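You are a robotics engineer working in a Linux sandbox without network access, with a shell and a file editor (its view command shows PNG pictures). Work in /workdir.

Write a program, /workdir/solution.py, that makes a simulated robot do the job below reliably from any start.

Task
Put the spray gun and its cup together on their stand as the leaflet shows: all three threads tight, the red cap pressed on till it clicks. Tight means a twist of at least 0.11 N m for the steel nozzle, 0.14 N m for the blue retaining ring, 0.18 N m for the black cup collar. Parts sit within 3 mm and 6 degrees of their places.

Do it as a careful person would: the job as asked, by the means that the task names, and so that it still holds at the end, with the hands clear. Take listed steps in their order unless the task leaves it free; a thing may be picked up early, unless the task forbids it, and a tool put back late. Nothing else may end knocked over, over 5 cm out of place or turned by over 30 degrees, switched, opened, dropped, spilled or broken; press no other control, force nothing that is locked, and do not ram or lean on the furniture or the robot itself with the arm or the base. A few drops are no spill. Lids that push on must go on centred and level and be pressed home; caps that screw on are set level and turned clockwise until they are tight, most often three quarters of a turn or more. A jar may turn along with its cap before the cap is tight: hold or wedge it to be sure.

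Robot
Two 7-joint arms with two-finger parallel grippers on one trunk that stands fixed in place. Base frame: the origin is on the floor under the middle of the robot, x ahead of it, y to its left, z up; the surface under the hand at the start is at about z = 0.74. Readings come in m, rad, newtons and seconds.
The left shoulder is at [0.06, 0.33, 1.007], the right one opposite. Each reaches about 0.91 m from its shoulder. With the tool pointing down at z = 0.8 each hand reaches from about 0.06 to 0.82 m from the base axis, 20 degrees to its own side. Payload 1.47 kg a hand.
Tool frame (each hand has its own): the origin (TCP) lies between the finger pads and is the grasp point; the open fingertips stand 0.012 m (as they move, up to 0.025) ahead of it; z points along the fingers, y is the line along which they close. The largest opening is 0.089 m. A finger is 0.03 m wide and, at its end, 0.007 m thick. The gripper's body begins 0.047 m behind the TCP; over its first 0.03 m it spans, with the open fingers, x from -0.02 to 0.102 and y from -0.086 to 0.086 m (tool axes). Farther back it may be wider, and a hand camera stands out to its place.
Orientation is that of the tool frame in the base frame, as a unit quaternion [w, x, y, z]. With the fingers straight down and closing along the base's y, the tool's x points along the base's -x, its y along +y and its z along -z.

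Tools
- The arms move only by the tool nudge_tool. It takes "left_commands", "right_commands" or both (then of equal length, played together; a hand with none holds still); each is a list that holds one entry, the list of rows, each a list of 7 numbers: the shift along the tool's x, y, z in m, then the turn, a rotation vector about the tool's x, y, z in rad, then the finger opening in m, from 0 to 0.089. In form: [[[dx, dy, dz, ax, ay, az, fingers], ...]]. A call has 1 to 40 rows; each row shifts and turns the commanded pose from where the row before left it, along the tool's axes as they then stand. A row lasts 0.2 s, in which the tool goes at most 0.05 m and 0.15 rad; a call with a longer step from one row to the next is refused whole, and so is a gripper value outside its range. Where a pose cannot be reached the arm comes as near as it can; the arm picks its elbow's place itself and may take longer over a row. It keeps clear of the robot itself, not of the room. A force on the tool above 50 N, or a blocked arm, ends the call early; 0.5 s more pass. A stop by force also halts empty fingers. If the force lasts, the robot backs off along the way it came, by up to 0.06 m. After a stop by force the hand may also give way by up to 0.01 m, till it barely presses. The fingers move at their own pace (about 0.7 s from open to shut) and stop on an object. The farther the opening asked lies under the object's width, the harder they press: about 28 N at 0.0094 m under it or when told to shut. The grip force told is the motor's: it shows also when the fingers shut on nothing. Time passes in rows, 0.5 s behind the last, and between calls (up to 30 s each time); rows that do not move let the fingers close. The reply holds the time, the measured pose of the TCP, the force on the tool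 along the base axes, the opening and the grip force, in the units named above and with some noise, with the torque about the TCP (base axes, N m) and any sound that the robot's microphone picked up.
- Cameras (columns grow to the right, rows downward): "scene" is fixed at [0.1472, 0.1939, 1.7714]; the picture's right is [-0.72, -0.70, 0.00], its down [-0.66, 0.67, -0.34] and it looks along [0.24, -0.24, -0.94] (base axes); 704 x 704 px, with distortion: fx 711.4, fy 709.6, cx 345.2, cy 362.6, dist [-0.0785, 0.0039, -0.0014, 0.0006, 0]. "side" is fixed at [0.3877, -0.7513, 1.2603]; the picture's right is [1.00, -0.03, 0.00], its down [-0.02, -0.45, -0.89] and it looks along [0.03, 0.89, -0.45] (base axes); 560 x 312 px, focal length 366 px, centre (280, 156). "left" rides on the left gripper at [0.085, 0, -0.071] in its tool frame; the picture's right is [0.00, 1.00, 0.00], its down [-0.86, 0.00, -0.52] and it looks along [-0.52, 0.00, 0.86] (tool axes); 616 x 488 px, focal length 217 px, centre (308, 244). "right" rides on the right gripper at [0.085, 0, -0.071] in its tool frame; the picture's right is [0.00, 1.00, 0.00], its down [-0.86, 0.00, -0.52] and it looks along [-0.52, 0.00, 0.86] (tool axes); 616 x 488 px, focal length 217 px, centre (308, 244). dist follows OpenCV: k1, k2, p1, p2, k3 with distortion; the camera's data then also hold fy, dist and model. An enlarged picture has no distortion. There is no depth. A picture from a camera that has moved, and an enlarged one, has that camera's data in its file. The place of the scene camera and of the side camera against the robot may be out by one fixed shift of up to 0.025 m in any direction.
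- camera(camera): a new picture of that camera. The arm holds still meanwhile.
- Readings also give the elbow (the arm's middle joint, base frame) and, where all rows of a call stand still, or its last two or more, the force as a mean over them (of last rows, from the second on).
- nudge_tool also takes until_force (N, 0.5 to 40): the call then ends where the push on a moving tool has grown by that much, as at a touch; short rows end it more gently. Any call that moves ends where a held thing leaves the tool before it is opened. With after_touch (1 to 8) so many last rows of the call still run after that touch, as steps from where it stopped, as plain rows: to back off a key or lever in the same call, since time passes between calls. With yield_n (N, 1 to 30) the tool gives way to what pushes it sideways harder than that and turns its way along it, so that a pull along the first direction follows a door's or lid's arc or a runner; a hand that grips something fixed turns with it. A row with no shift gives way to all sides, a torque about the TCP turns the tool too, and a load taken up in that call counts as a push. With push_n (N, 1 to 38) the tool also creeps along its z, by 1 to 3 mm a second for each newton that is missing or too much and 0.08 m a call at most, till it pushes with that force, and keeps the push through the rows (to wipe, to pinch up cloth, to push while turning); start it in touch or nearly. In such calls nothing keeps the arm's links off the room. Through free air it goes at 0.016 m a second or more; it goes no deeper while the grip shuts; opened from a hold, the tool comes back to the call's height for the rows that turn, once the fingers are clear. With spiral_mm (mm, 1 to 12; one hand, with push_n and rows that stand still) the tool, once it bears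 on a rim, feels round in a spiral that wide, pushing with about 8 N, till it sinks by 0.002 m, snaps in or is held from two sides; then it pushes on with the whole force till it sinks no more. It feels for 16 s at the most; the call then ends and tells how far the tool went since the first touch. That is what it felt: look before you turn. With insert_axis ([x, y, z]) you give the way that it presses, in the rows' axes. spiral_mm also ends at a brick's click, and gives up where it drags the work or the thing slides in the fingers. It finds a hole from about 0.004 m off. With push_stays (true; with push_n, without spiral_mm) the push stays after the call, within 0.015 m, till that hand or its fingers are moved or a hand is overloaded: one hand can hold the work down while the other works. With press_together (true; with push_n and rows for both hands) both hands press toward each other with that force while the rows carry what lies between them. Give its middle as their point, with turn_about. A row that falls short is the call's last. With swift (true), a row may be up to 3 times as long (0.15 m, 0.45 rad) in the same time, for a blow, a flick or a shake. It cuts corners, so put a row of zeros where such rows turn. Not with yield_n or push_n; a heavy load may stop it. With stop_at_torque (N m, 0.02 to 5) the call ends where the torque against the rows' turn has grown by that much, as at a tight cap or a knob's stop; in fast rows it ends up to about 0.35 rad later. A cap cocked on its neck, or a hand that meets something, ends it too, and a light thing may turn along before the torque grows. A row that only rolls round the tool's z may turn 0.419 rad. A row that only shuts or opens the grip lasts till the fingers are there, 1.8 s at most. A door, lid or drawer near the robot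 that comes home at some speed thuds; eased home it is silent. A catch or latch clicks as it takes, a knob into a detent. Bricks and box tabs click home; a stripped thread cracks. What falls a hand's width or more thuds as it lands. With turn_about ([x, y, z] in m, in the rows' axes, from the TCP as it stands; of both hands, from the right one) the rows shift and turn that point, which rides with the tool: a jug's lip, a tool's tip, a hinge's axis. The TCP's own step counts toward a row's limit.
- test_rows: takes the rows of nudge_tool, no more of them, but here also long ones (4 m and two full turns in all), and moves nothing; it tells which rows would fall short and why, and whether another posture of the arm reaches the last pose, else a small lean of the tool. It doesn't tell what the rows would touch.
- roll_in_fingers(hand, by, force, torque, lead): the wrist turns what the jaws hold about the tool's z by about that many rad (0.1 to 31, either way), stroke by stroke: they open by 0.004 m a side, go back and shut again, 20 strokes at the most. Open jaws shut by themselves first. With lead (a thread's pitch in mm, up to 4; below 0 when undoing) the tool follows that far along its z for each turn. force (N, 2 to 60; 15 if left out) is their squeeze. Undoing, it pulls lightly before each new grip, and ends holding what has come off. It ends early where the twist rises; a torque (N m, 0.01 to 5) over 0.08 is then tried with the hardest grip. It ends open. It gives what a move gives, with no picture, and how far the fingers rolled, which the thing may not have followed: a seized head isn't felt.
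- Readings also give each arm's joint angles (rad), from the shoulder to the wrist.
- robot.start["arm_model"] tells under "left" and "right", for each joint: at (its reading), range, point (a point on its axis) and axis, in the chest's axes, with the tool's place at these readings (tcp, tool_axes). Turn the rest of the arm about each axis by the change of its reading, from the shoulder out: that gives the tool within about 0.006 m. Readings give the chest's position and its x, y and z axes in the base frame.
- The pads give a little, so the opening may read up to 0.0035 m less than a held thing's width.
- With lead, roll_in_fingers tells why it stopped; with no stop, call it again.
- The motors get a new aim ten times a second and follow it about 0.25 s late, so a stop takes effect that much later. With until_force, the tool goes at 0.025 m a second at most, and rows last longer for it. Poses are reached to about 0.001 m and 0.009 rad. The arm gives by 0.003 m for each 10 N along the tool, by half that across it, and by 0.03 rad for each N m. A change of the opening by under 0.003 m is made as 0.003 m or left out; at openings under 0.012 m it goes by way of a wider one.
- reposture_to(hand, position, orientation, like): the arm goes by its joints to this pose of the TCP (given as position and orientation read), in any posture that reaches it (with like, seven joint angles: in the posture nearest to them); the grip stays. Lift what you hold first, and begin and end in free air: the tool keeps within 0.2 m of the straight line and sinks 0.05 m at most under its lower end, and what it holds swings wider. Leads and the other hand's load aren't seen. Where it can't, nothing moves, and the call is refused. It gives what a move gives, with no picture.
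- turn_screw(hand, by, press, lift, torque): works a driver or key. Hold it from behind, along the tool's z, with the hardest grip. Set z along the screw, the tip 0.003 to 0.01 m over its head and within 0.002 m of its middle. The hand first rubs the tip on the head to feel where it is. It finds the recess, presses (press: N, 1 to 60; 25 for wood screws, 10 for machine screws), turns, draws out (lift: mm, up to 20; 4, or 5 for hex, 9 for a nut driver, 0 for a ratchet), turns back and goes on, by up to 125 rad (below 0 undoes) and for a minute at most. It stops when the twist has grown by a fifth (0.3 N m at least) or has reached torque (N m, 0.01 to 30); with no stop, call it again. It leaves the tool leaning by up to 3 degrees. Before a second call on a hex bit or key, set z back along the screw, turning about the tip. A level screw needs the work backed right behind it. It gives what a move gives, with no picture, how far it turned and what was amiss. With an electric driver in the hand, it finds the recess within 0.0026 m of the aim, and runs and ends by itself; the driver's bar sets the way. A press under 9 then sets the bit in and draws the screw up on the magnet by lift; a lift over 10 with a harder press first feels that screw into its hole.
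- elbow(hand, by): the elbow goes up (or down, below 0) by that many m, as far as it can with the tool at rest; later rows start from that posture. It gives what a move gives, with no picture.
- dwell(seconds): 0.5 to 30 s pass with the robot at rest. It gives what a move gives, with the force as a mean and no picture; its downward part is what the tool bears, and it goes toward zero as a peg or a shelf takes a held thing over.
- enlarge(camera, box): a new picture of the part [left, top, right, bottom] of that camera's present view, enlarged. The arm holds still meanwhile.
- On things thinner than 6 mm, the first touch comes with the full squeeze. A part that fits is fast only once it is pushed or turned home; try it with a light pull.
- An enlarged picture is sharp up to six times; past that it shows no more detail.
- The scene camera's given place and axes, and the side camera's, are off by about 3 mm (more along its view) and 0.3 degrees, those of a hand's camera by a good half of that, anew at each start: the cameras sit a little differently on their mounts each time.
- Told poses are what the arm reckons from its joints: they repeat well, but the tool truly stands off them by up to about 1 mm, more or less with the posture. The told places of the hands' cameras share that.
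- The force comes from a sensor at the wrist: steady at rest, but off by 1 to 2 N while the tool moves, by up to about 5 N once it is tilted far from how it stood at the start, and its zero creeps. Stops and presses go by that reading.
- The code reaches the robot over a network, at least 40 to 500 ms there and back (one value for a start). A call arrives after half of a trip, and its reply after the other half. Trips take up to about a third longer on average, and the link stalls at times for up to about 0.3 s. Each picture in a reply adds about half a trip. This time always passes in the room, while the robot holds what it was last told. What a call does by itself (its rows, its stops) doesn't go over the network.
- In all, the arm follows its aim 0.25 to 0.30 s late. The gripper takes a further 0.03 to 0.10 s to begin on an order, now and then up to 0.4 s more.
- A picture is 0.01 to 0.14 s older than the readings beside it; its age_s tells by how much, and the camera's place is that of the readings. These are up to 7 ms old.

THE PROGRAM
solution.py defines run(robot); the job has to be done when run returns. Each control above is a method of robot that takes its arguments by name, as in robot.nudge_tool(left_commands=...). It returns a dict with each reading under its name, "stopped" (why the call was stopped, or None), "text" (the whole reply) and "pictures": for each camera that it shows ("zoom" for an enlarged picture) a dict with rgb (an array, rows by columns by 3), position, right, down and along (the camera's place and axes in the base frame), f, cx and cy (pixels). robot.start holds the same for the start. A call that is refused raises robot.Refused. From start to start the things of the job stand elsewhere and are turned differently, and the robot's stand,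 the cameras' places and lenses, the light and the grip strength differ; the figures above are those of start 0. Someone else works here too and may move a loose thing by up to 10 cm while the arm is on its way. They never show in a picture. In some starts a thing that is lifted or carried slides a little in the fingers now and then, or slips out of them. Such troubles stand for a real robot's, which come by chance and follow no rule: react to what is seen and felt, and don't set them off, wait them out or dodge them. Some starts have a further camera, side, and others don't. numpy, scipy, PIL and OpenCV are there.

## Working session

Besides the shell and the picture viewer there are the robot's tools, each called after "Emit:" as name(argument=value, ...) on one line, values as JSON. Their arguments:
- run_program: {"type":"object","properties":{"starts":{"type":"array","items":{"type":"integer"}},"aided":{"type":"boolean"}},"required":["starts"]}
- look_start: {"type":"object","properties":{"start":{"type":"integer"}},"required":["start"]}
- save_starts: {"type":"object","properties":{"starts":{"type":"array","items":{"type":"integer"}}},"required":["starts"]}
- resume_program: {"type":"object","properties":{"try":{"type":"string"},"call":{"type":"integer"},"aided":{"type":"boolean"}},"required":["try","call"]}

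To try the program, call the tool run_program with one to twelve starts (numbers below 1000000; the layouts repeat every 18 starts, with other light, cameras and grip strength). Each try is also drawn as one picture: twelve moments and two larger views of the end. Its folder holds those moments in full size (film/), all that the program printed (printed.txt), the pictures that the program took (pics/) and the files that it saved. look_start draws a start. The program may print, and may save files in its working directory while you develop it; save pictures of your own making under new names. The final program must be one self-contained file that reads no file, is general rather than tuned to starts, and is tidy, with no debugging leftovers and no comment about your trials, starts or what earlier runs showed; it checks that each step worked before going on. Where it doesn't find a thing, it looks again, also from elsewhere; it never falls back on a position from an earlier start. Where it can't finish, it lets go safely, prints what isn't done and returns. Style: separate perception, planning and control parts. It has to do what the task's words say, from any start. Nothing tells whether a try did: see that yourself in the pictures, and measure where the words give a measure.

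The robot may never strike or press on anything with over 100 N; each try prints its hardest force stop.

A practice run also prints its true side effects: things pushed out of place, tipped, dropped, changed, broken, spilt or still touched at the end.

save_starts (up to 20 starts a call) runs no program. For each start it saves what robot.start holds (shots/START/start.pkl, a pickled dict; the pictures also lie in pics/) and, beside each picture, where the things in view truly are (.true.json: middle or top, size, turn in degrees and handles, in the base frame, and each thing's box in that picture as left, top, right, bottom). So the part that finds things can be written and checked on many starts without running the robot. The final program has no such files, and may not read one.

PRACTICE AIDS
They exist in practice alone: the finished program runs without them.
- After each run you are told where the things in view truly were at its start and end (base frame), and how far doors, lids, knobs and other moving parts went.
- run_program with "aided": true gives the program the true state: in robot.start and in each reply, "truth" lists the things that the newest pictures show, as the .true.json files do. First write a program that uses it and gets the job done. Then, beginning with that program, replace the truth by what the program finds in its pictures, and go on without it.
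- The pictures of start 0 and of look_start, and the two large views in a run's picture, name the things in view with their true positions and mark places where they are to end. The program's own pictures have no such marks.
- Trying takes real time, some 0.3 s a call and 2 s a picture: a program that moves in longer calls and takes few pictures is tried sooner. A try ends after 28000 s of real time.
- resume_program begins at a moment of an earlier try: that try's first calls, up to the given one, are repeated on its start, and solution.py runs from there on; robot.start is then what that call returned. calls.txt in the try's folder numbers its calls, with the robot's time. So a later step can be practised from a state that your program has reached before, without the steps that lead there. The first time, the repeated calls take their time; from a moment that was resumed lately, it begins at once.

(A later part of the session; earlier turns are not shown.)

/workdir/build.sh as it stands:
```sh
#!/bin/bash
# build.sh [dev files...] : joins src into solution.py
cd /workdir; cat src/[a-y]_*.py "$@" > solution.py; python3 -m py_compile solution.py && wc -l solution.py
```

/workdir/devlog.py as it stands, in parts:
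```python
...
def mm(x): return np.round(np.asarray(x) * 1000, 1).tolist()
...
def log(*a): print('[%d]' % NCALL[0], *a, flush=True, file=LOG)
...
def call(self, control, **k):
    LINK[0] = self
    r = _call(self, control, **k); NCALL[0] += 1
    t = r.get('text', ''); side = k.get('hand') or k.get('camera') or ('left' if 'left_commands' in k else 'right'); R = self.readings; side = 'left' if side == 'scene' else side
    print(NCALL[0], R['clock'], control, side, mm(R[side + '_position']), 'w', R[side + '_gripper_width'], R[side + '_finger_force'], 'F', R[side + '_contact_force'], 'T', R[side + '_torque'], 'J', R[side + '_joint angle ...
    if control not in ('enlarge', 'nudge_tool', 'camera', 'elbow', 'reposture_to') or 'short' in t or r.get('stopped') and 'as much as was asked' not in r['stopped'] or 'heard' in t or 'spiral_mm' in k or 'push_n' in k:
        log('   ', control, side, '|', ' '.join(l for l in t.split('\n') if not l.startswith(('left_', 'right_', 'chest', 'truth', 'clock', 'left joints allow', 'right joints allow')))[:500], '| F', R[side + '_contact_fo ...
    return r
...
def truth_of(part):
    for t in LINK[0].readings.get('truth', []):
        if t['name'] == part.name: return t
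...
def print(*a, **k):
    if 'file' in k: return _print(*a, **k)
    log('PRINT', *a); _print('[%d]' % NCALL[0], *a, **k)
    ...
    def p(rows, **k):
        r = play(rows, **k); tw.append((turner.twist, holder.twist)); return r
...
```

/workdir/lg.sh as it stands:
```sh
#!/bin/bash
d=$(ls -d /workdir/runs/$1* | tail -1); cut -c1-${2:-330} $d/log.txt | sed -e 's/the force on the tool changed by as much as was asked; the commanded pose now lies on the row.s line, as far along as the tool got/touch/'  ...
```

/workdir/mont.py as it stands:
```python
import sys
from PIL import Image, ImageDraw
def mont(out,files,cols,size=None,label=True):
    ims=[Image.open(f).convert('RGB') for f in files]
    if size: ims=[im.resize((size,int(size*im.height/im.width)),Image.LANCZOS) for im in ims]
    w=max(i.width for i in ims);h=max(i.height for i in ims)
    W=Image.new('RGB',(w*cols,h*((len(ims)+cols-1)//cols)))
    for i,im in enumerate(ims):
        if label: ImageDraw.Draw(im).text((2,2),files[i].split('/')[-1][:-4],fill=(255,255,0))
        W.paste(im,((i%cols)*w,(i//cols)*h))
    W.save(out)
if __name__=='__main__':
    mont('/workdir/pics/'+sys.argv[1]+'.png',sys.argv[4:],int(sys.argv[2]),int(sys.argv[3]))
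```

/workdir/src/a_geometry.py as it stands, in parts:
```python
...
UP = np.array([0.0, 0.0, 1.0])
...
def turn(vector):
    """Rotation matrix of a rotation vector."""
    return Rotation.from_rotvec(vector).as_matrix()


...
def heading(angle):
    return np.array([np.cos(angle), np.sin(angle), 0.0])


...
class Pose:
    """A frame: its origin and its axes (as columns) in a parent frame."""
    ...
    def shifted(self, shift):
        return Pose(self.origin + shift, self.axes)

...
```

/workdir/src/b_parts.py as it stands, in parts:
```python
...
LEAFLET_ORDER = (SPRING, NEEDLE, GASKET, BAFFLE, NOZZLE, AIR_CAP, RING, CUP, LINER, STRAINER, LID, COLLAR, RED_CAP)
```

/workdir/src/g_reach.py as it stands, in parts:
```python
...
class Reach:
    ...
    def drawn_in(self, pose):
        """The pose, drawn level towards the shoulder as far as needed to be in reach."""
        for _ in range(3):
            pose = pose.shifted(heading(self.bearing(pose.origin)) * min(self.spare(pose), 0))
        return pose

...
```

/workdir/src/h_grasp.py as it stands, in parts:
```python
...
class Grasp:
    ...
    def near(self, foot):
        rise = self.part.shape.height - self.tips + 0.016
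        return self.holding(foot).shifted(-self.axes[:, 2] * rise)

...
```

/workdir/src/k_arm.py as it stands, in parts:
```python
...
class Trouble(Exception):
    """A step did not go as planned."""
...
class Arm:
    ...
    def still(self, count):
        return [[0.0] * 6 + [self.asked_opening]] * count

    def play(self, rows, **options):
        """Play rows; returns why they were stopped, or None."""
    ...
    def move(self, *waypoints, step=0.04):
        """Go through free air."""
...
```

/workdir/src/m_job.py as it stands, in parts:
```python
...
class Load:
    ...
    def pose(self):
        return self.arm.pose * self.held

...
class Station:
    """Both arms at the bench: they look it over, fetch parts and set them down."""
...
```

Emit:
run_program(starts=[134,135], aided=true)

```text
start 134: the program ran to its end; ended at 198 s after 128 calls; force stops 0; side effects: none; picture: runs/031_start134/film.png
truly, at the start (base frame, m): needle spring middle [0.465, 0.234, 0.752], turned 95.0 degrees; paint needle middle [0.407, 0.056, 0.775], turned -95.0 degrees; white gasket middle [0.402, 0.001, 0.757], turned -95.0 degrees; black baffle ring middle [0.353, -0.125, 0.744], turned 48.0 degrees; brass air cap middle [0.379, -0.191, 0.758], turned -32.0 degrees; grey outer cup middle [0.616, 0.116, 0.772], turned -15.0 degrees; white cup liner middle [0.617, 0.326, 0.769], turned 150.0 degrees; green strainer middle [0.385, 0.363, 0.751], turned 44.0 degrees; yellow cup lid middle [0.317, -0.014, 0.758], turned 165.0 degrees; steel nozzle middle [0.445, -0.097, 0.752], turned -111.0 degrees; blue retaining ring middle [0.618, 0.001, 0.753], turned -145.0 degrees; black cup collar middle [0.383, 0.216, 0.748], turned 163.0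 degrees; red spout cap middle [0.462, 0.0, 0.748], turned -105.0 degrees; parts block middle [0.406, 0.051, 0.748], turned -95.0 degrees
truly, at the end (base frame, m): needle spring middle [0.465, 0.234, 0.752], turned 95.0 degrees; paint needle middle [0.407, 0.056, 0.775], turned -95.0 degrees; white gasket middle [0.591, -0.144, 0.741], turned -105.0 degrees; black baffle ring middle [0.353, -0.125, 0.744], turned 48.0 degrees; brass air cap middle [0.379, -0.191, 0.758], turned -32.0 degrees; grey outer cup middle [0.616, 0.116, 0.772], turned -15.0 degrees; white cup liner middle [0.617, 0.326, 0.769], turned 150.0 degrees; green strainer middle [0.385, 0.363, 0.751], turned 44.0 degrees; yellow cup lid middle [0.317, -0.014, 0.758], turned 165.0 degrees; steel nozzle middle [0.445, -0.097, 0.752], turned -111.0 degrees; blue retaining ring middle [0.618, 0.001, 0.753], turned -145.0 degrees; black cup collar middle [0.383, 0.216, 0.748], turned 163.0 degrees; red spout cap middle [0.462, 0.0, 0.748], turned -105.0 degrees; white mailer right inner wall middle [0.437, 0.519, 0.741], turned to 0.0 degrees (shut 90.0, open 0.0); white mailer right front ear middle [0.358, 0.583, 0.741], turned to -0.0 degrees (shut 90.0, open 0.0); white mailer right wall top middle [0.437, 0.548, 0.741], turned to 0.0 degrees (shut 90.0, open 0.0)
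truly, parts that move: white mailer right inner wall turns from 90 (shut) to 0 (open) degrees: 0 at the start, 0 to 0 on the way, 0 at the end; white mailer right front ear turns from 90 (shut) to 0 (open) degrees: -0 at the start, -0 to -0 on the way, -0 at the end; white mailer right wall top turns from 90 (shut) to 0 (open) degrees: 0 at the start, 0 to 0 on the way, 0 at the end

start 135: the program ran to its end; ended at 169 s after 104 calls; force stops 0; side effects: none; picture: runs/031_start135/film.png
truly, at the start (base frame, m): needle spring middle [0.445, -0.344, 0.752], turned -125.0 degrees; paint needle middle [0.44, -0.07, 0.775], turned -96.0 degrees; white gasket middle [0.435, -0.124, 0.757], turned -96.0 degrees; black baffle ring middle [0.712, -0.277, 0.744], turned -44.0 degrees; brass air cap middle [0.377, -0.102, 0.758], turned -102.0 degrees; grey outer cup middle [0.669, 0.033, 0.772], turned 171.0 degrees; white cup liner middle [0.64, 0.174, 0.769], turned 20.0 degrees; green strainer middle [0.463, 0.227, 0.751], turned 70.0 degrees; yellow cup lid middle [0.445, 0.112, 0.758], turned 22.0 degrees; steel nozzle middle [0.428, -0.246, 0.752], turned 123.0 degrees; blue retaining ring middle [0.529, -0.307, 0.753], turned -136.0 degrees; black cup collar middle [0.661, -0.134, 0.748], turned -170.0 degrees; red spout cap middle [0.51, -0.106, 0.748], turned -115.0 degrees; parts block middle [0.44, -0.075, 0.748], turned -96.0 degrees
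truly, at the end (base frame, m): needle spring middle [0.445, -0.344, 0.752], turned -125.0 degrees; paint needle middle [0.44, -0.07, 0.775], turned -96.0 degrees; white gasket middle [0.495, 0.096, 0.741], turned -64.0 degrees; black baffle ring middle [0.712, -0.277, 0.744], turned -44.0 degrees; brass air cap middle [0.377, -0.102, 0.758], turned -102.0 degrees; grey outer cup middle [0.669, 0.033, 0.772], turned 171.0 degrees; white cup liner middle [0.64, 0.174, 0.769], turned 20.0 degrees; green strainer middle [0.463, 0.227, 0.751], turned 70.0 degrees; yellow cup lid middle [0.445, 0.112, 0.758], turned 22.0 degrees; steel nozzle middle [0.428, -0.246, 0.752], turned 123.0 degrees; blue retaining ring middle [0.529, -0.307, 0.753], turned -136.0 degrees; black cup collar middle [0.661, -0.134, 0.748], turned -170.0 degrees; red spout cap middle [0.51, -0.106, 0.748], turned -115.0 degrees; white mailer right front ear middle [0.408, 0.483, 0.741], turned to -0.0 degrees (shut 90.0, open 0.0); white mailer right inner wall middle [0.487, 0.419, 0.741], turned to 0.0 degrees (shut 90.0, open 0.0); white mailer right wall top middle [0.487, 0.448, 0.741], turned to 0.0 degrees (shut 90.0, open 0.0)
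truly, parts that move: white mailer right front ear turns from 90 (shut) to 0 (open) degrees: -0 at the start, -0 to -0 on the way, -0 at the end; white mailer right inner wall turns from 90 (shut) to 0 (open) degrees: 0 at the start, 0 to 0 on the way, 0 at the end; white mailer right wall top turns from 90 (shut) to 0 (open) degrees: 0 at the start, 0 to 0 on the way, 0 at the end
[101] the white gasket is not where it was
```

```bash
cd /workdir; ./lg.sh 031_start134 260 | grep -v "test_rows right"; echo; ./lg.sh 031_start135 260 | tail -14
```

```text
[7] 0.52 0.01 J [-0.62 -0.95  1.38  2.48 -0.83  0.07  1.89] [-0.1  -0.15  1.19] every row is in reach
[11] 0.52 0.21 J [ 1.98  0.7  -1.01  1.76 -0.96  0.67  1.95] [ 0.02 -0.12  1.21] every row is in reach
[15] 0.57 0.11 J [ 2.04  0.57 -1.21  2.02 -1.25  0.5   2.12] [ 0.03 -0.15  1.24] every row is in reach
[19] 0.62 0.01 J [ 1.15  0.49 -0.15  1.99  1.39 -0.9  -0.68] [ 0.14 -0.17  1.24] every row is in reach
[23] 0.62 0.21 J [ 1.68  0.82 -0.94  1.55 -0.9   0.55  1.84] [ 0.08 -0.09  1.18] every row is in reach
[27] 0.52 0.11 J [ 2.22  0.48 -1.25  2.11 -1.26  0.63  2.15] [ 0.01 -0.18  1.26] every row is in reach
[31] 0.57 0.21 J [ 1.83  0.75 -0.97  1.67 -0.95  0.61  1.92] [ 0.04 -0.1   1.2 ] every row is in reach
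[61] calibrate ([0.5, 0.2, 2.6, 0.5, -2.7, 5.6], [[519.6, 54.4, 884.0], [520.2, 159.2, 748.0]])
[77] calibrate ([-1.1, 0.1, 0.4, 0.8, 1.6, -3.2], [[520.3, 54.8, 884.0], [520.4, 159.9, 748.0]])
[77] survey: missing [] sheets 1 clutter 9447 block True
[77] plan white gasket [402.5, 0.2, 756.0] right roll 1.1 lean 0 aside 0 room 3 t 107.4
[81]   measure white gasket v081 ([402.3, 0.6, 756.0], 'shift', [-0.2, 0.4, 0.0], 0.89) true ([-0.3, 0.4, 0.0], 0)
[83]   measure white gasket v083 ([401.6, 1.1, 756.0], 'shift', [-0.7, 0.5, 0.0], 0.94) true ([0.4, -0.1, 0.0], 0)
[88]   held v088 w 0.0292 true ([-0.4, 0.4, -0.8], 1)
[88] plan white gasket [591.2, -142.9, 740.0] right roll 0.4 lean 0 aside 0 room 24 t 138.4
[94]   set aside v094 [591.3, -143.5, 766.9] [ 0.45  0.55 -0.13  1.84  0.1   0.77 -2.35] true ([592.0, -144.0, 741.0], 0)
[94] plan white gasket [591.4, -143.5, 740.0] right roll 0.4 lean 0 aside 0 room 24 t 149.5
[97]   measure white gasket v097 ([592.2, -144.2, 740.0], 'shift', [0.8, -0.7, 0.0], 0.97) true ([-0.2, 0.2, 0.0], 0)
[99]   measure white gasket v099 ([591.6, -144.0, 740.0], 'shift', [-0.6, 0.2, 0.0], 0.98) true ([0.4, 0.0, 0.0], 0)
[104]   held v104 w 0.0292 true ([-0.4, -0.5, -0.2], 0)
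[104] plan white gasket [591.2, -142.9, 740.0] right roll 0.4 lean 0 aside 0 room 24 t 162.1
[109]   set aside v109 [591.4, -142.9, 762.2] [ 0.39  0.54 -0.06  1.84  0.04  0.75 -2.77] true ([591.0, -143.0, 741.0], 0)
[109] plan white gasket [591.7, -143.0, 740.0] right roll 0.4 lean 0 aside 0 room 24 t 171.2
[112]   measure white gasket v112 ([592.0, -143.5, 740.0], 'shift', [0.3, -0.5, 0.0], 0.97) true ([-1.0, 0.5, 0.0], 0)
[114]   measure white gasket v114 ([591.8, -143.3, 740.0], 'shift', [-0.2, 0.3, 0.0], 0.97) true ([-0.8, 0.3, 0.0], 0)
[120]   held v120 w 0.0292 true ([0.4, -0.5, 0.0], 1)
[120] plan white gasket [591.2, -142.9, 740.0] right roll 0.4 lean 0 aside 0 room 24 t 184.4
[125]   set aside v125 [592.3, -143.5, 762.6] [ 0.39  0.54 -0.06  1.85  0.04  0.75 -2.77] true ([591.0, -144.0, 741.0], 0)

[31] 0.57 0.21 J [ 1.81  0.74 -0.94  1.66 -0.97  0.63  1.91] [ 0.05 -0.11  1.2 ] every row is in reach
[61] calibrate ([-0.8, -1.0, 0.9, -1.3, 3.2, -1.6], [[570.0, -44.7, 884.0], [569.8, 59.6, 748.0]])
[77] calibrate ([-0.1, -0.4, -0.9, 0.4, -0.4, -1.0], [[569.7, -44.4, 884.0], [569.6, 60.4, 748.0]])
[77] survey: missing [] sheets 1 clutter 7314 block True
[77] plan white gasket [434.9, -124.0, 756.0] left roll 5.7 lean 0 aside 5 room 3 t 110.4
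[83]   measure white gasket v083 ([434.9, -124.8, 756.0], 'shift', [-0.0, -0.7, 0.0], 0.92) true ([0.1, 0.8, 0.0], 0)
[85]   measure white gasket v085 ([434.8, -124.2, 756.0], 'shift', [-0.1, 0.6, 0.0], 0.92) true ([0.2, 0.2, 0.0], 0)
[90]   held v090 w 0.0295 true ([-0.4, -0.0, -0.6], 1)
[90] plan white gasket [542.2, 183.4, 740.0] left roll 5.7 lean 0 aside 0 room 31 t 145.3
[96]   set aside v096 [541.2, 183.5, 767.4] [ 0.35  0.39 -0.06  2.09  0.04  0.66 -2.55] true ([541.0, 183.0, 741.0], 0)
[96] plan white gasket [541.3, 183.6, 740.0] left roll 5.7 lean 0 aside 0 room 30 t 157.1
[99]   measure white gasket v099 ([541.2, 183.4, 740.0], 'shift', [-0.1, -0.2, 0.0], 0.85) true ([-0.2, -0.4, 0.0], 0)
[101]   measure white gasket v101 None true ([-46.2, -87.4, 0.0], 0)
[101] PRINT the white gasket is not where it was
```

```bash
cd /workdir; cat > ex13.py <<'EOF'

RNG = [None]; DROPS = set()
_close = Station.close_on
def close_on(self, arm, grasp, pose):
    if RNG[0] is None:
        RNG[0] = np.random.default_rng(int(self.link.start['left_position'][0] * 1e5) + 7)
        DROPS.update(LEAFLET_ORDER[i] for i in RNG[0].choice(13, 4, replace=False)); log('WILL DROP', [p.name for p in DROPS])
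    _close(self, arm, grasp, pose); part, rng, foot = grasp.part, RNG[0], pose.origin
    if part in DROPS and part in self.bench.loose:
        DROPS.discard(part); del self.bench.loose[part]
        gate = grasp.gate(foot); tilt = turn(heading(rng.uniform(0, 6.28)) * rng.uniform(0.05, 0.4))
        arm.move(arm.pose.shifted(UP * 0.015), grasp.near(foot).shifted(UP * 0.005))
        rows = arm.rows([arm.reach.drawn_in(Pose(gate.origin, tilt @ gate.axes))])
        for r in rows[rng.integers(0, len(rows)):]: r[6] = grasp.opening
        arm.asked_opening = grasp.opening; arm.play(rows + arm.still(6))
        self.link.call('camera', camera='scene'); t = truth_of(part)
        print('DROP', part.name, 'from', mm(foot), '->', t and (mm(t['centre']), 'tilt', t['tilt']))
        raise Trouble('injected')
Station.close_on = close_on
EOF
./build.sh devlog.py ex13.py
```

```text
2235 solution.py
```

Emit:
run_program(starts=[140,141,142,143], aided=true)

```text
start 140: the program ran to its end; ended at 1386 s after 608 calls; force stops 0; side effects: none; picture: runs/032_start140/film.png
truly, at the start (base frame, m): needle spring middle [0.642, 0.08, 0.752], turned -120.0 degrees; paint needle middle [0.378, 0.199, 0.775], turned -69.0 degrees; white gasket middle [0.397, 0.148, 0.757], turned -69.0 degrees; black baffle ring middle [0.398, -0.152, 0.744], turned 128.0 degrees; brass air cap middle [0.524, -0.15, 0.758], turned -99.0 degrees; grey outer cup middle [0.487, 0.309, 0.772], turned -79.0 degrees; white cup liner middle [0.613, 0.208, 0.769], turned 119.0 degrees; green strainer middle [0.423, 0.403, 0.751], turned 104.0 degrees; yellow cup lid middle [0.544, 0.441, 0.758], turned 164.0 degrees; steel nozzle middle [0.573, -0.171, 0.752], turned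 112.0 degrees; blue retaining ring middle [0.498, -0.084, 0.753], turned -179.0 degrees; black cup collar middle [0.61, 0.314, 0.748], turned 4.0 degrees; red spout cap middle [0.353, -0.094, 0.748], turned -130.0 degrees; parts block middle [0.379, 0.195, 0.748], turned -69.0 degrees
truly, at the end (base frame, m): needle spring middle [0.52, 0.105, 0.826], turned -138.0 degrees; paint needle middle [0.52, 0.105, 0.867], turned -68.0 degrees; white gasket middle [0.521, 0.105, 0.867], turned -70.0 degrees; black baffle ring middle [0.52, 0.105, 0.873], turned 142.0 degrees; brass air cap middle [0.52, 0.105, 0.896], turned -88.0 degrees; grey outer cup middle [0.353, 0.024, 0.772], turned -118.0 degrees; white cup liner middle [0.613, 0.208, 0.769], turned 119.0 degrees; green strainer middle [0.423, 0.403, 0.751], turned 104.0 degrees; yellow cup lid middle [0.544, 0.441, 0.758], turned 164.0 degrees; steel nozzle middle [0.52, 0.105, 0.89], turned 125.0 degrees; blue retaining ring middle [0.52, 0.105, 0.873], turned -168.0 degrees; black cup collar middle [0.61, 0.314, 0.748], turned 4.0 degrees; red spout cap middle [0.353, -0.094, 0.748], turned -130.0 degrees; green thumb nut middle [0.523, -0.424, 0.748], turned 90.0 degrees; white mailer right inner wall middle [0.437, 0.569, 0.741], turned to 0.0 degrees (shut 90.0, open 0.0); white mailer right wall top middle [0.437, 0.598, 0.741], turned to 0.0 degrees (shut 90.0, open 0.0)
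truly, parts that move: white mailer right inner wall turns from 90 (shut) to 0 (open) degrees: 0 at the start, 0 to 0 on the way, 0 at the end; white mailer right wall top turns from 90 (shut) to 0 (open) degrees: 0 at the start, 0 to 0 on the way, 0 at the end
[58] DROP needle spring from [641.7, 79.2, 740.0] -> ([643.0, 97.0, 745.0], 'tilt', 90)
[58] Trying again: injected.
[156] Trying again: the paint needle does not sit in its place.
[209] DROP black baffle ring from [397.0, -152.2, 740.0] -> ([421.0, -159.0, 744.0], 'tilt', 0)
[209] Trying again: injected.
[235] Trying again: the black baffle ring is not where it was.
[365] Trying again: the air cap's horns do not lie along the stand.
[399] Trying again: the air cap's horns do not lie along the stand.
[441] Trying again: the grey outer cup is not where it was.
[461] Trying again: the grey outer cup is not where it was.
[501] Trying again: the grey outer cup is not where it was.
[527] Trying again: the grey outer cup is not where it was.
[553] Trying again: the grey outer cup is not where it was.
[579] Trying again: the grey outer cup is not where it was.
[605] Giving up: the grey outer cup is not where it was.
[608] Not done: fit the grey outer cup, fit the white cup liner, fit the green strainer, fit the yellow cup lid, fit the black cup collar, fit the red spout cap.

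start 141: the program ran to its end; ended at 1889 s after 606 calls; force stops 0; side effects: sg ring on the floor; picture: runs/032_start141/film.png
truly, at the start (base frame, m): needle spring middle [0.494, 0.365, 0.752], turned 79.0 degrees; paint needle middle [0.461, 0.128, 0.775], turned -87.0 degrees; white gasket middle [0.464, 0.073, 0.757], turned -87.0 degrees; black baffle ring middle [0.432, 0.394, 0.744], turned -7.0 degrees; brass air cap middle [0.458, -0.032, 0.758], turned -68.0 degrees; grey outer cup middle [0.45, 0.28, 0.772], turned 23.0 degrees; white cup liner middle [0.615, 0.349, 0.769], turned -21.0 degrees; green strainer middle [0.374, 0.033, 0.751], turned -115.0 degrees; yellow cup lid middle [0.612, -0.086, 0.758], turned 6.0 degrees; steel nozzle middle [0.656, 0.005, 0.752], turned -91.0 degrees; blue retaining ring middle [0.443, -0.17, 0.753], turned 78.0 degrees; black cup collar middle [0.706, 0.355, 0.748], turned 94.0 degrees; red spout cap middle [0.531, -0.135, 0.748], turned -75.0 degrees; parts block middle [0.461, 0.123, 0.748], turned -87.0 degrees
truly, at the end (base frame, m): needle spring middle [0.57, 0.105, 0.826], turned 44.0 degrees; paint needle middle [0.57, 0.105, 0.867], turned -57.0 degrees; white gasket middle [0.57, 0.105, 0.867], turned -76.0 degrees; black baffle ring middle [0.57, 0.105, 0.873], turned -40.0 degrees; brass air cap middle [0.57, 0.105, 0.896], turned -89.0 degrees; grey outer cup middle [0.45, 0.28, 0.772], turned 23.0 degrees; white cup liner middle [0.615, 0.349, 0.769], turned -21.0 degrees; green strainer middle [0.374, 0.033, 0.751], turned -115.0 degrees; yellow cup lid middle [0.612, -0.086, 0.758], turned 6.0 degrees; steel nozzle middle [0.57, 0.105, 0.89], turned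 -90.0 degrees; blue retaining ring middle [0.176, -0.222, 0.013], turned 92.0 degrees; black cup collar middle [0.706, 0.355, 0.748], turned 94.0 degrees; red spout cap middle [0.531, -0.135, 0.748], turned -75.0 degrees; white mailer right inner wall middle [0.487, 0.569, 0.741], turned to 0.0 degrees (shut 90.0, open 0.0); white mailer right front ear middle [0.408, 0.633, 0.741], turned to -0.0 degrees (shut 90.0, open 0.0); green thumb nut middle [0.573, -0.424, 0.748], turned 90.0 degrees
truly, parts that move: white mailer right inner wall turns from 90 (shut) to 0 (open) degrees: 0 at the start, 0 to 0 on the way, 0 at the end; white mailer right front ear turns from 90 (shut) to 0 (open) degrees: -0 at the start, -0 to -0 on the way, -0 at the end; white mailer right wall top turns from 90 (shut) to 0 (open) degrees: 0 at the start, 0 to 0 on the way, 0 at the end; white mailer right outer wall turns from 90 (shut) to 0 (open) degrees: -0 at the start, -0 to -0 on the way, -0 at the end
[77] DROP paint needle from [460.5, 126.9, 746.0] -> ([461.0, 128.0, 775.0], 'tilt', 0)
[77] Trying again: injected.
[118] Trying again: the paint needle has turned in the fingers.
[182] Trying again: the fingers did not close on the fallen paint needle.
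[243] DROP white gasket from [465.0, 72.9, 756.0] -> ([461.0, 74.0, 757.0], 'tilt', 0)
[243] Trying again: injected.
[393] DROP blue retaining ring from [443.6, -169.8, 740.0] -> ([176.0, -222.0, 16.0], 'tilt', 7)
[393] Trying again: injected.
[431] Trying again: the blue retaining ring was not found.
[469] Trying again: the blue retaining ring was not found.
[509] Trying again: the blue retaining ring was not found.
[541] Trying again: there is no room for the fingers at the blue retaining ring.
[569] Trying again: there is no room for the fingers at the blue retaining ring.
[603] Giving up: the blue retaining ring was not found.
[606] Not done: fit the blue retaining ring, fit the grey outer cup, fit the white cup liner, fit the green strainer, fit the yellow cup lid, fit the black cup collar, fit the red spout cap.

start 142: the program crashed; ended at 971 s after 428 calls; force stops 0; side effects: none; picture: runs/032_start142/film.png
truly, at the start (base frame, m): needle spring middle [0.412, 0.008, 0.752], turned 60.0 degrees; paint needle middle [0.47, 0.077, 0.775], turned -102.0 degrees; white gasket middle [0.459, 0.023, 0.757], turned -102.0 degrees; black baffle ring middle [0.492, -0.17, 0.744], turned 16.0 degrees; brass air cap middle [0.502, -0.254, 0.758], turned 163.0 degrees; grey outer cup middle [0.638, 0.208, 0.772], turned 17.0 degrees; white cup liner middle [0.601, 0.35, 0.769], turned 169.0 degrees; green strainer middle [0.388, 0.272, 0.751], turned 81.0 degrees; yellow cup lid middle [0.379, 0.116, 0.758], turned 36.0 degrees; steel nozzle middle [0.651, -0.191, 0.752], turned 130.0 degrees; blue retaining ring middle [0.694, -0.084, 0.753], turned -30.0 degrees; black cup collar middle [0.715, 0.033, 0.748], turned -7.0 degrees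; red spout cap middle [0.653, -0.023, 0.748], turned 46.0 degrees; parts block middle [0.469, 0.072, 0.748], turned -102.0 degrees
truly, at the end (base frame, m): needle spring middle [0.57, 0.005, 0.826], turned -148.0 degrees; paint needle middle [0.57, 0.005, 0.867], turned -119.0 degrees; white gasket middle [0.57, 0.005, 0.867], turned -88.0 degrees; black baffle ring middle [0.57, 0.005, 0.873], turned 27.0 degrees; brass air cap middle [0.57, 0.006, 0.896], turned -90.0 degrees; grey outer cup middle [0.668, 0.264, 0.772], turned 14.0 degrees; white cup liner middle [0.601, 0.35, 0.769], turned 169.0 degrees; green strainer middle [0.388, 0.272, 0.751], turned 81.0 degrees; yellow cup lid middle [0.379, 0.116, 0.758], turned 36.0 degrees; steel nozzle middle [0.57, 0.005, 0.89], turned 127.0 degrees; blue retaining ring middle [0.57, 0.005, 0.873], turned 111.0 degrees; black cup collar middle [0.715, 0.033, 0.748], turned -7.0 degrees; red spout cap middle [0.653, -0.023, 0.748], turned 46.0 degrees; orange brush box middle [0.635, 0.425, 0.748], turned -6.0 degrees; parts block middle [0.469, 0.072, 0.748], turned -102.0 degrees; white mailer right inner wall middle [0.487, 0.469, 0.741], turned to 0.0 degrees (shut 90.0, open 0.0)
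truly, parts that move: white mailer right front ear turns from 90 (shut) to 0 (open) degrees: -0 at the start, -0 to -0 on the way, -0 at the end; white mailer right inner wall turns from 90 (shut) to 0 (open) degrees: 0 at the start, 0 to 0 on the way, 0 at the end; white mailer right wall top turns from 90 (shut) to 0 (open) degrees: 0 at the start, 0 to 0 on the way, 0 at the end
  anyhow', part.name, *[v.name for v in views], 'at', mm(point), 'score %.2f sup %.2f tilt %d' % (f.support, support(views, part.shape, f.pose, others), np.degrees(np.arccos(f.pose.axes[2, 2]))), 'mid', mm(f.pose.outward(part.middle)), 'true', t and (mm(t['centre'] - f.pose.outward(part.middle + UP * part.horns / 2)), t['tilt']))
Traceback (most recent call last):
  File "solution.py", line 2069, in run
    job.assemble()
    ~~~~~~~~~~~~^^
  File "solution.py", line 1809, in assemble
    self.install(part)
    ~~~~~~~~~~~~^^^^^^
  File "solution.py", line 2162, in install
    save_state(self, part.name.split()[-2] + '_' + part.name.split()[-1]); _install(self, part)
                                                                           ~~~~~~~~^^^^^^^^^^^^
  File "solution.py", line 1814, in install
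    persist(lambda: self.fit(part), lambda again: self.recover(part, again))
    ~~~~~~~^^^^^^^^^^^^^^^^^^^^^^^^^^^^^^^^^^^^^^^^^^^^^^^^^^^^^^^^^^^^^^^^^
  File "solution.py", line 1792, in persist
    return step()
  File "solution.py", line 1814, in <lambda>
    persist(lambda: self.fit(part), lambda again: self.recover(part, again))
                    ~~~~~~~~^^^^^^
  File "solution.py", line 1851, in fit
    self.bring(part)
    ~~~~~~~~~~^^^^^^
  File "solution.py", line 1855, in bring
    place = self.fetch(part)
  File "solution.py", line 1841, in fetch
    self.stand_up(part)
    ~~~~~~~~~~~~~^^^^^^
  File "solution.py", line 1764, in stand_up
    pose = self.inspect(part, places)
  File "solution.py", line 1731, in inspect
    fit = fit_anyhow(views, part, place, 0.02, self.bench.solids_near(place, part))
  File "solution.py", line 2176, in fit_anyhow
    log('  anyhow', part.name, *[v.name for v in views], 'at', mm(point), 'score %.2f sup %.2f tilt %d' % (f.support, support(views, part.shape, f.pose, others), np.degrees(np.arccos(f.pose.axes[2, 2]))), 'mid', mm(f.pose.outward(part.middle)), 'true', t and (mm(t['centre'] - f.pose.outward(part.middle + UP * part.horns / 2)), t['tilt']))
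                                                                          ~~~~~~~~~~~~~~~~~~~~~~~~~~~~~~^~~~~~~~~~~~~~~~~~~~~~~~~~~~~~~~~~~~~~~~~~~~~~~~~~~~~~~~~~~~~~~~~~~~~~~~~~~~~~~~~~~~~~~~~~~~~~~~~~~
ValueError: cannot convert float NaN to integer

start 143: the program ran to its end; ended at 1525 s after 605 calls; force stops 0; side effects: none; picture: runs/032_start143/film.png
truly, at the start (base frame, m): needle spring middle [0.437, -0.071, 0.752], turned 154.0 degrees; paint needle middle [0.367, 0.023, 0.775], turned -90.0 degrees; white gasket middle [0.367, -0.032, 0.757], turned -90.0 degrees; black baffle ring middle [0.452, 0.204, 0.744], turned -89.0 degrees; brass air cap middle [0.446, -0.159, 0.758], turned -156.0 degrees; grey outer cup middle [0.634, -0.047, 0.772], turned 24.0 degrees; white cup liner middle [0.507, 0.269, 0.769], turned -72.0 degrees; green strainer middle [0.401, 0.301, 0.751], turned -158.0 degrees; yellow cup lid middle [0.61, 0.245, 0.758], turned -118.0 degrees; steel nozzle middle [0.617, -0.191, 0.752], turned 82.0 degrees; blue retaining ring middle [0.545, -0.184, 0.753], turned -72.0 degrees; black cup collar middle [0.606, 0.156, 0.748], turned 112.0 degrees; red spout cap middle [0.368, -0.243, 0.748], turned 29.0 degrees; parts block middle [0.367, 0.018, 0.748], turned -90.0 degrees; orange brush box middle [0.585, 0.425, 0.748], turned -6.0 degrees; white mailer right inner wall middle [0.437, 0.469, 0.741], turned to 0.0 degrees (shut 90.0, open 0.0)
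truly, at the end (base frame, m): needle spring middle [0.52, 0.005, 0.826], turned -165.0 degrees; paint needle middle [0.52, 0.005, 0.867], turned 123.0 degrees; white gasket middle [0.52, 0.005, 0.867], turned -79.0 degrees; black baffle ring middle [0.52, 0.004, 0.873], turned 112.0 degrees; brass air cap middle [0.52, 0.005, 0.896], turned -90.0 degrees; grey outer cup middle [0.52, 0.111, 0.78], turned -64.0 degrees; white cup liner middle [0.52, 0.111, 0.785], turned 104.0 degrees; green strainer middle [0.52, 0.111, 0.819], turned 17.0 degrees; yellow cup lid middle [0.52, 0.111, 0.834], turned 57.0 degrees; steel nozzle middle [0.52, 0.005, 0.89], turned 95.0 degrees; blue retaining ring middle [0.52, 0.005, 0.873], turned -46.0 degrees; black cup collar middle [0.52, 0.111, 0.814], turned 18.0 degrees; red spout cap middle [0.52, 0.111, 0.853], turned 52.0 degrees; white mailer right inner wall middle [0.437, 0.469, 0.741], turned to 0.0 degrees (shut 90.0, open 0.0); white mailer right front ear middle [0.358, 0.533, 0.741], turned to -0.0 degrees (shut 90.0, open 0.0); white mailer right wall top middle [0.437, 0.498, 0.741], turned to 0.0 degrees (shut 90.0, open 0.0)
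truly, parts that move: white mailer right inner wall turns from 90 (shut) to 0 (open) degrees: 0 at the start, 0 to 0 on the way, 0 at the end; white mailer right front ear turns from 90 (shut) to 0 (open) degrees: -0 at the start, -0 to -0 on the way, -0 at the end; white mailer right wall top turns from 90 (shut) to 0 (open) degrees: 0 at the start, 0 to 0 on the way, 0 at the end; white mailer right lid wing turns from 90 (shut) to 0 (open) degrees: 0 at the start, 0 to 0 on the way, 0 at the end
[80] DROP paint needle from [366.9, 23.6, 746.0] -> ([306.0, 54.0, 745.0], 'tilt', 90)
[80] Trying again: injected.
[186] DROP black baffle ring from [451.7, 204.3, 740.0] -> ([466.0, 194.0, 755.0], 'tilt', 90)
[186] Trying again: injected.
[206] Trying again: there is no room for the fingers at the black baffle ring.
[412] DROP green strainer from [401.0, 301.7, 740.0] -> ([400.0, 302.0, 751.0], 'tilt', 0)
[412] Trying again: injected.
[491] DROP black cup collar from [604.9, 155.5, 740.0] -> ([624.0, 150.0, 748.0], 'tilt', 0)
[491] Trying again: injected.
[604] The gun and its cup are assembled.
```

```bash
cd /workdir; ./lg.sh 032_start140 230 | grep -v "\] state\|roll_in_fingers" | awk -F'[][]' '$2>=50' | head -120
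```

```text
[51]   measure needle spring v051 ([641.7, 79.2, 740.0], 'shift', [0.7, -1.3, 0.0], 0.88) true ([0.3, 0.8, 0.0], 0)
[51] WILL DROP ['black baffle ring', 'needle spring', 'white cup liner', 'black cup collar']
[58] PRINT DROP needle spring from [641.7, 79.2, 740.0] -> ([643.0, 97.0, 745.0], 'tilt', 90)
[58] PRINT Trying again: injected.
[71] survey: missing [] sheets 1 clutter 8549 block True
[80]   anyhow needle spring v076 v078 v080 at [791.6, 192.7, 740.0] score 0.14 sup 0.22 tilt 93 mid [783.2, 190.8, 753.2] true ([-140.2, -93.8, -8.2], 90)
[88]   anyhow needle spring v084 v086 v088 at [642.1, 94.3, 748.0] score 0.28 sup 0.27 tilt 89 mid [642.6, 95.7, 744.6] true ([0.4, 1.3, 0.4], 90)
[88]   pinch left roll 4.3 lean 30 slope 0 w 9.0 bite 2.5 cost 3.6 release 59 stands True [643.1, 83.2, 770.0] cpu 2
[97]   held v097 w 0.0092 true ([-2.1, -1.8, -0.1], 91)
[97] plan needle spring [414.2, -33.2, 740.0] right roll 0.4 lean 0 aside 0 room 41 t 219.1
[104]   set aside v104 [414.6, -33.2, 809.7] [ 0.38  0.76  0.7   2.6   0.57 -1.32 -0.4 ] true ([415.0, -31.0, 752.0], 180)
[104] plan needle spring [415.2, -33.2, 740.0] right roll 0.4 lean 0 aside 0 room 40 t 234.2
[110]   measure needle spring v110 ([414.0, -31.0, 740.0], 'shift', [-1.2, 2.1, 0.0], 0.82) true ([1.0, 0.0, 0.0], 180)
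[112]   measure needle spring v112 ([414.4, -30.8, 740.0], 'shift', [0.4, 0.2, 0.0], 0.6) true ([0.6, -0.2, 0.0], 180)
[118]   in hand needle spring v118 w 0.0092 slide 0.2 match 0.78 true ([-0.5, 0.5, -0.1], 180)
[122]   lowered [0.2, -0.2, -9.6] F [-0.4 -0.2  0.2]
[124] plan paint needle [376.3, 198.1, 746.0] left roll 2.9 lean 0 aside 0 room 4 t 266.1
[130]   measure paint needle v130 ([378.1, 198.9, 746.0], 'shift', [1.8, 0.8, 0.0], 0.65) true ([-0.1, 0.1, 0.0], 0)
[132]   measure paint needle v132 ([377.7, 199.1, 746.0], 'shift', [-0.4, 0.2, 0.0], 0.45) true ([0.3, -0.1, 0.0], 0)
[139]   in hand paint needle v139 w 0.0092 slide -0.5 match 0.57 true ([-0.5, 0.5, 0.5], 0)
[145]   in hand paint needle v145 w 0.0092 slide -0.2 match 0.54 true ([0.5, -0.6, 0.2], 1)
[146]     left | the left tool went since the first touch: [-0.0009, 0.001, -0.0141] stopped in row 3 (left hand): it sank and bears again, or is held from two sides; the commanded pose is now the measured one | F [-1.0
[147]   lowered [-0.4, 1.5, -13.7] F [-0.6 -0.1  0.4]
[150]   fitted paint needle v150 rise 14.5 support 0.29 true ([-0.4, 2.1, 0.0], 0, -68.0)
[152]   fitted paint needle v152 rise 11.0 support 0.28 true ([-0.4, 2.1, 0.0], 0, -68.0)
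[154]   fitted paint needle v154 rise 23.0 support 0.28 true ([-0.4, 2.1, 0.0], 0, -68.0)
[156]   fitted paint needle v156 rise 45.5 support 0.27 true ([-0.4, 2.1, 0.0], 0, -68.0)
[156] PRINT Trying again: the paint needle does not sit in its place.
[169] survey: missing ['paint needle'] sheets 1 clutter 9007 block True
[174]   fitted paint needle v174 rise -1.5 support 0.67 true ([-0.4, 2.1, 0.0], 0, -68.0)
[174] plan white gasket [396.1, 146.4, 756.0] left roll 5.4 lean 0 aside 0 room 6 t 350.9
[178]   measure white gasket v178 ([396.3, 146.9, 756.0], 'shift', [0.3, 0.5, 0.0], 0.65) true ([0.7, 1.1, 0.0], 0)
[180]   measure white gasket v180 ([397.2, 147.5, 756.0], 'shift', [0.8, 0.6, 0.0], 0.62) true ([-0.2, 0.5, 0.0], 0)
[187]   in hand white gasket v187 w 0.03 slide 0.0 match 0.66 true ([-0.0, 0.5, 0.2], 1)
[190]   in hand white gasket v190 w 0.03 slide 0.5 match 0.47 true ([0.1, 0.4, -0.2], 0)
[191]     left | the left tool went since the first touch: [-0.0007, 0.0021, -0.0136] stopped in row 3 (left hand): it sank and bears again, or is held from two sides; the commanded pose is now the measured one | F [-0.
[192]   lowered [-0.5, 1.6, -13.7] F [-0.3  0.2  0.4]
[195]   fitted white gasket v195 rise 1.5 support 0.72 true ([-0.4, 2.1, 0.0], 0, -69.0)
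[195] plan black baffle ring [399.2, -155.1, 740.0] right roll 0.4 lean 0 aside 0 room 27 t 387.3
[201]   measure black baffle ring v201 ([397.1, -152.2, 740.0], 'shift', [-2.1, 2.9, 0.0], 0.82) true ([0.9, 0.2, 0.0], 0)
[203]   measure black baffle ring v203 ([397.0, -152.2, 740.0], 'shift', [-0.1, -0.0, 0.0], 0.75) true ([1.0, 0.2, 0.0], 0)
[209] PRINT DROP black baffle ring from [397.0, -152.2, 740.0] -> ([421.0, -159.0, 744.0], 'tilt', 0)
[209] PRINT Trying again: injected.
[222] survey: missing [] sheets 1 clutter 8617 block True
[231]   anyhow black baffle ring v227 v229 v231 at [422.3, -163.2, 740.0] score 0.99 sup 0.81 tilt 1 mid [420.0, -159.4, 744.3] true ([1.0, 0.4, -0.3], 0)
[231] plan black baffle ring [420.0, -159.4, 739.8] right roll 5.2 lean 0 aside 0 room 41 t 443.4
[233]   measure black baffle ring v233 ([420.1, -159.6, 739.8], 'shift', [0.1, -0.3, 0.0], 0.81) true ([0.9, 0.6, 0.2], 0)
[235]   measure black baffle ring v235 None true ([5.9, 69.6, 0.2], 0)
[235] PRINT Trying again: the black baffle ring is not where it was.
[248] survey: missing [] sheets 2 clutter 9067 block True
[257]   anyhow black baffle ring v253 v255 v257 at [427.2, -93.4, 740.0] score 0.96 sup 0.73 tilt 1 mid [425.7, -89.9, 744.3] true ([0.3, -0.1, -0.3], 0)
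[257] plan black baffle ring [425.7, -89.9, 739.8] right roll 5.2 lean 0 aside 0 room 19 t 512.8
[259]   measure black baffle ring v259 ([425.4, -90.2, 739.8], 'shift', [-0.3, -0.3, 0.0], 0.82) true ([0.6, 0.2, 0.2], 0)
[261]   measure black baffle ring v261 ([426.1, -90.5, 739.8], 'shift', [0.6, -0.4, 0.0], 0.8) true ([-0.1, 0.5, 0.2], 0)
[268]   in hand black baffle ring v268 w 0.03 slide -0.2 match 0.92 true ([-1.3, -0.3, -0.1], 0)
[274]   in hand black baffle ring v274 w 0.03 slide -0.2 match 0.68 true ([-0.5, -0.2, -0.3], 0)
[274]   lowered [0.2, -0.2, -15.3] F [-0.2 -0.2  0.8]
[277]   fitted black baffle ring v277 rise 0.5 support 0.84 true ([0.2, 0.4, 0.0], 0, 142.0)
[277] plan steel nozzle [576.6, -174.3, 740.0] right roll 4.3 lean 0 aside 0 room 22 t 560.6
[281]   measure steel nozzle v281 ([573.0, -171.3, 740.0], 'shift', [-3.6, 3.0, 0.0], 0.74) true ([0.0, 0.3, 0.0], 0)
[283]   measure steel nozzle v283 ([573.3, -171.5, 740.0], 'shift', [0.3, -0.2, 0.0], 0.83) true ([-0.3, 0.5, 0.0], 0)
[293]   in hand steel nozzle v293 w 0.0208 slide -0.2 match 0.77 true ([-1.0, -0.6, -0.2], 0)
[296]   in hand steel nozzle v296 w 0.0204 slide 0.5 match 0.75 true ([-0.3, -0.3, 0.6], 0)
[296]   lowered [0.4, 0.0, -1.4] F [0.4 0.1 0.7]
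[303]   fitted steel nozzle v303 rise 0.0 support 0.80 true ([0.2, 0.4, 0.0], 0, 125.0)
[303] plan brass air cap [523.7, -150.0, 740.0] right roll 4.5 lean 0 aside 0 room 28 t 693.6
[307]   measure brass air cap v307 ([524.3, -150.4, 740.0], 'shift', [0.7, -0.4, 0.0], 0.78) true ([-0.3, 0.4, 0.0], 0)
[309]   measure brass air cap v309 ([524.0, -150.5, 740.0], 'shift', [-0.3, -0.1, 0.0], 0.76) true ([0.0, 0.5, 0.0], 0)
[309]   horns 80.5 true -99.0 stand 90.3
[316]   in hand brass air cap v316 w 0.0273 slide 0.2 match 0.86 true ([-0.7, 0.5, -0.3], 0)
[321]   lowered [0.6, 0.3, -6.1] F [-0.3 -0.2  4. ]
[325]   fitted brass air cap v325 rise 0.0 support 0.79 true ([0.2, 0.4, 0.0], 0, -89.0)
[325] plan brass air cap [520.1, 103.7, 878.0] left roll 5.0 lean 0 aside 0 room 3 t 725.2
[331]   horns 50.5 true -89.0 stand 90.3
[338]   horns 82.0 true -50.0 stand 90.3
[347]   horns 160.5 true -43.0 stand 90.3
[358]   horns 72.0 true -109.0 stand 90.3
[365] PRINT Trying again: the air cap's horns do not lie along the stand.
[365] plan brass air cap [520.1, 103.7, 878.0] left roll 5.0 lean 0 aside 0 room 3 t 784.4
[368]   horns 49.5 true -89.0 stand 90.3
[375]   horns 84.0 true -48.0 stand 90.3
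[384]   horns 162.0 true -41.0 stand 90.3
[392]   horns 73.0 true -106.0 stand 90.3
[399] PRINT Trying again: the air cap's horns do not lie along the stand.
[399] plan brass air cap [520.1, 103.7, 878.0] left roll 5.0 lean 0 aside 0 room 3 t 833.3
[402]   horns 92.5 true -88.0 stand 90.3
[402] plan blue retaining ring [499.8, -88.1, 740.0] right roll 5.4 lean 0 aside 0 room 13 t 836.4
[408]   measure blue retaining ring v408 ([497.8, -85.0, 740.0], 'shift', [-2.0, 3.1, 0.0], 0.67) true ([0.2, 1.0, 0.0], 0)
[410]   measure blue retaining ring v410 ([498.0, -84.5, 740.0], 'shift', [0.1, 0.5, 0.0], 0.68) true ([0.0, 0.5, 0.0], 0)
[420]   in hand blue retaining ring v420 w 0.0424 slide 0.0 match 0.69 true ([-0.5, -0.4, 0.2], 0)
[426]   in hand blue retaining ring v426 w 0.0424 slide 0.0 match 0.44 true ([-0.6, -0.1, 0.9], 0)
[426]   lowered [0.1, -0.2, -19.1] F [0.5 0.1 0.5]
[433]   fitted blue retaining ring v433 rise 1.0 support 0.80 true ([0.2, 0.4, 0.0], 0, -168.0) -88.0
[433] plan grey outer cup [485.3, 308.8, 740.0] left roll 5.0 lean 0 aside 0 room 44 t 987.0
[439]   measure grey outer cup v439 ([486.7, 306.7, 740.0], 'shift', [1.5, -2.1, 0.0], 0.48) true ([0.3, 2.3, 0.0], 0)
[441]   measure grey outer cup v441 None true ([0.3, 2.3, 0.0], 0)
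[441] PRINT Trying again: the grey outer cup is not where it was.
[454] survey: missing [] sheets 1 clutter 8218 block True
[454] plan grey outer cup [487.0, 307.8, 740.0] left roll 5.9 lean 0 aside 0 room 36 t 1010.4
[459]   measure grey outer cup v459 ([484.8, 307.5, 740.0], 'shift', [-2.2, -0.3, 0.0], 0.49) true ([2.2, 1.5, 0.0], 0)
[461]   measure grey outer cup v461 None true ([2.2, 1.5, 0.0], 0)
[461] PRINT Trying again: the grey outer cup is not where it was.
[474] survey: missing [] sheets 2 clutter 8848 block True
[483]   anyhow grey outer cup v479 v481 v483 at [485.5, 308.3, 740.0] score 0.37 sup 0.37 tilt 6 mid [486.5, 310.4, 774.3] true ([0.5, -1.4, -2.3], 0)
[483]   pinch left roll 1.2 lean 6 slope 0 w 51.6 bite 15.0 cost 0.4 release 0 stands True [486.9, 309.3, 785.1] cpu 9
[490]   held v490 w 0.0512 true ([-2.0, 0.0, 1.9], 0)
[490] plan grey outer cup [354.4, 27.2, 740.0] left roll 1.1 lean 0 aside 0 room 71 t 1102.1
[496]   set aside v496 [354.8, 27.6, 827.8] [ 0.25 -0.02  0.55  2.37  0.02  0.79  2.04] true ([353.0, 24.0, 772.0], 0)
[496] plan grey outer cup [355.1, 27.1, 740.0] left roll 1.1 lean 0 aside 0 room 70 t 1113.8
[499]   measure grey outer cup v499 ([353.3, 24.6, 740.0], 'shift', [-1.7, -2.5, 0.0], 0.45) true ([-0.3, -0.6, 0.0], 0)
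[501]   measure grey outer cup v501 None true ([-0.3, -0.6, 0.0], 0)
[501] PRINT Trying again: the grey outer cup is not where it was.
[514] survey: missing [] sheets 2 clutter 8710 block True
[523]   anyhow grey outer cup v519 v521 v523 at [353.0, 23.7, 740.0] score 0.41 sup 0.39 tilt 0 mid [352.5, 22.7, 772.2] true ([0.5, 1.3, -0.2], 0)
[523] plan grey outer cup [352.5, 22.7, 740.3] left roll 1.3 lean 0 aside 0 room 70 t 1156.7
[525]   measure grey outer cup v525 ([354.0, 24.6, 740.3], 'shift', [1.4, 1.9, 0.0], 0.46) true ([-1.0, -0.6, -0.3], 0)
[527]   measure grey outer cup v527 None true ([-1.0, -0.6, -0.3], 0)
[527] PRINT Trying again: the grey outer cup is not where it was.
[540] survey: missing [] sheets 1 clutter 7966 block True
[549]   anyhow grey outer cup v545 v547 v549 at [353.3, 23.2, 740.0] score 0.40 sup 0.40 tilt 0 mid [353.3, 22.2, 772.2] true ([-0.3, 1.8, -0.2], 0)
```

```bash
cd /workdir; ./lg.sh 032_start140 230 | grep -a calibrate; d=runs/032_start140; python3 mont.py g 4 400 $d/v132.jpg $d/v150.jpg $d/v152.jpg $d/v174.jpg $d/v331.jpg $d/v338.jpg $d/v439.jpg $d/v441.jpg $d/v283.jpg $d/v309.jpg $d/v499.jpg $d/v501.jpg
```

```text
[27] calibrate ([-2.0, 1.1, 0.6, -2.7, 8.4, -9.7], [[520.4, 102.9, 884.0], [519.4, 211.0, 748.0]])
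[43] calibrate ([-0.2, -1.5, -2.6, 1.1, 0.3, -0.2], [[519.8, 104.6, 884.0], [519.8, 209.3, 748.0]])
```

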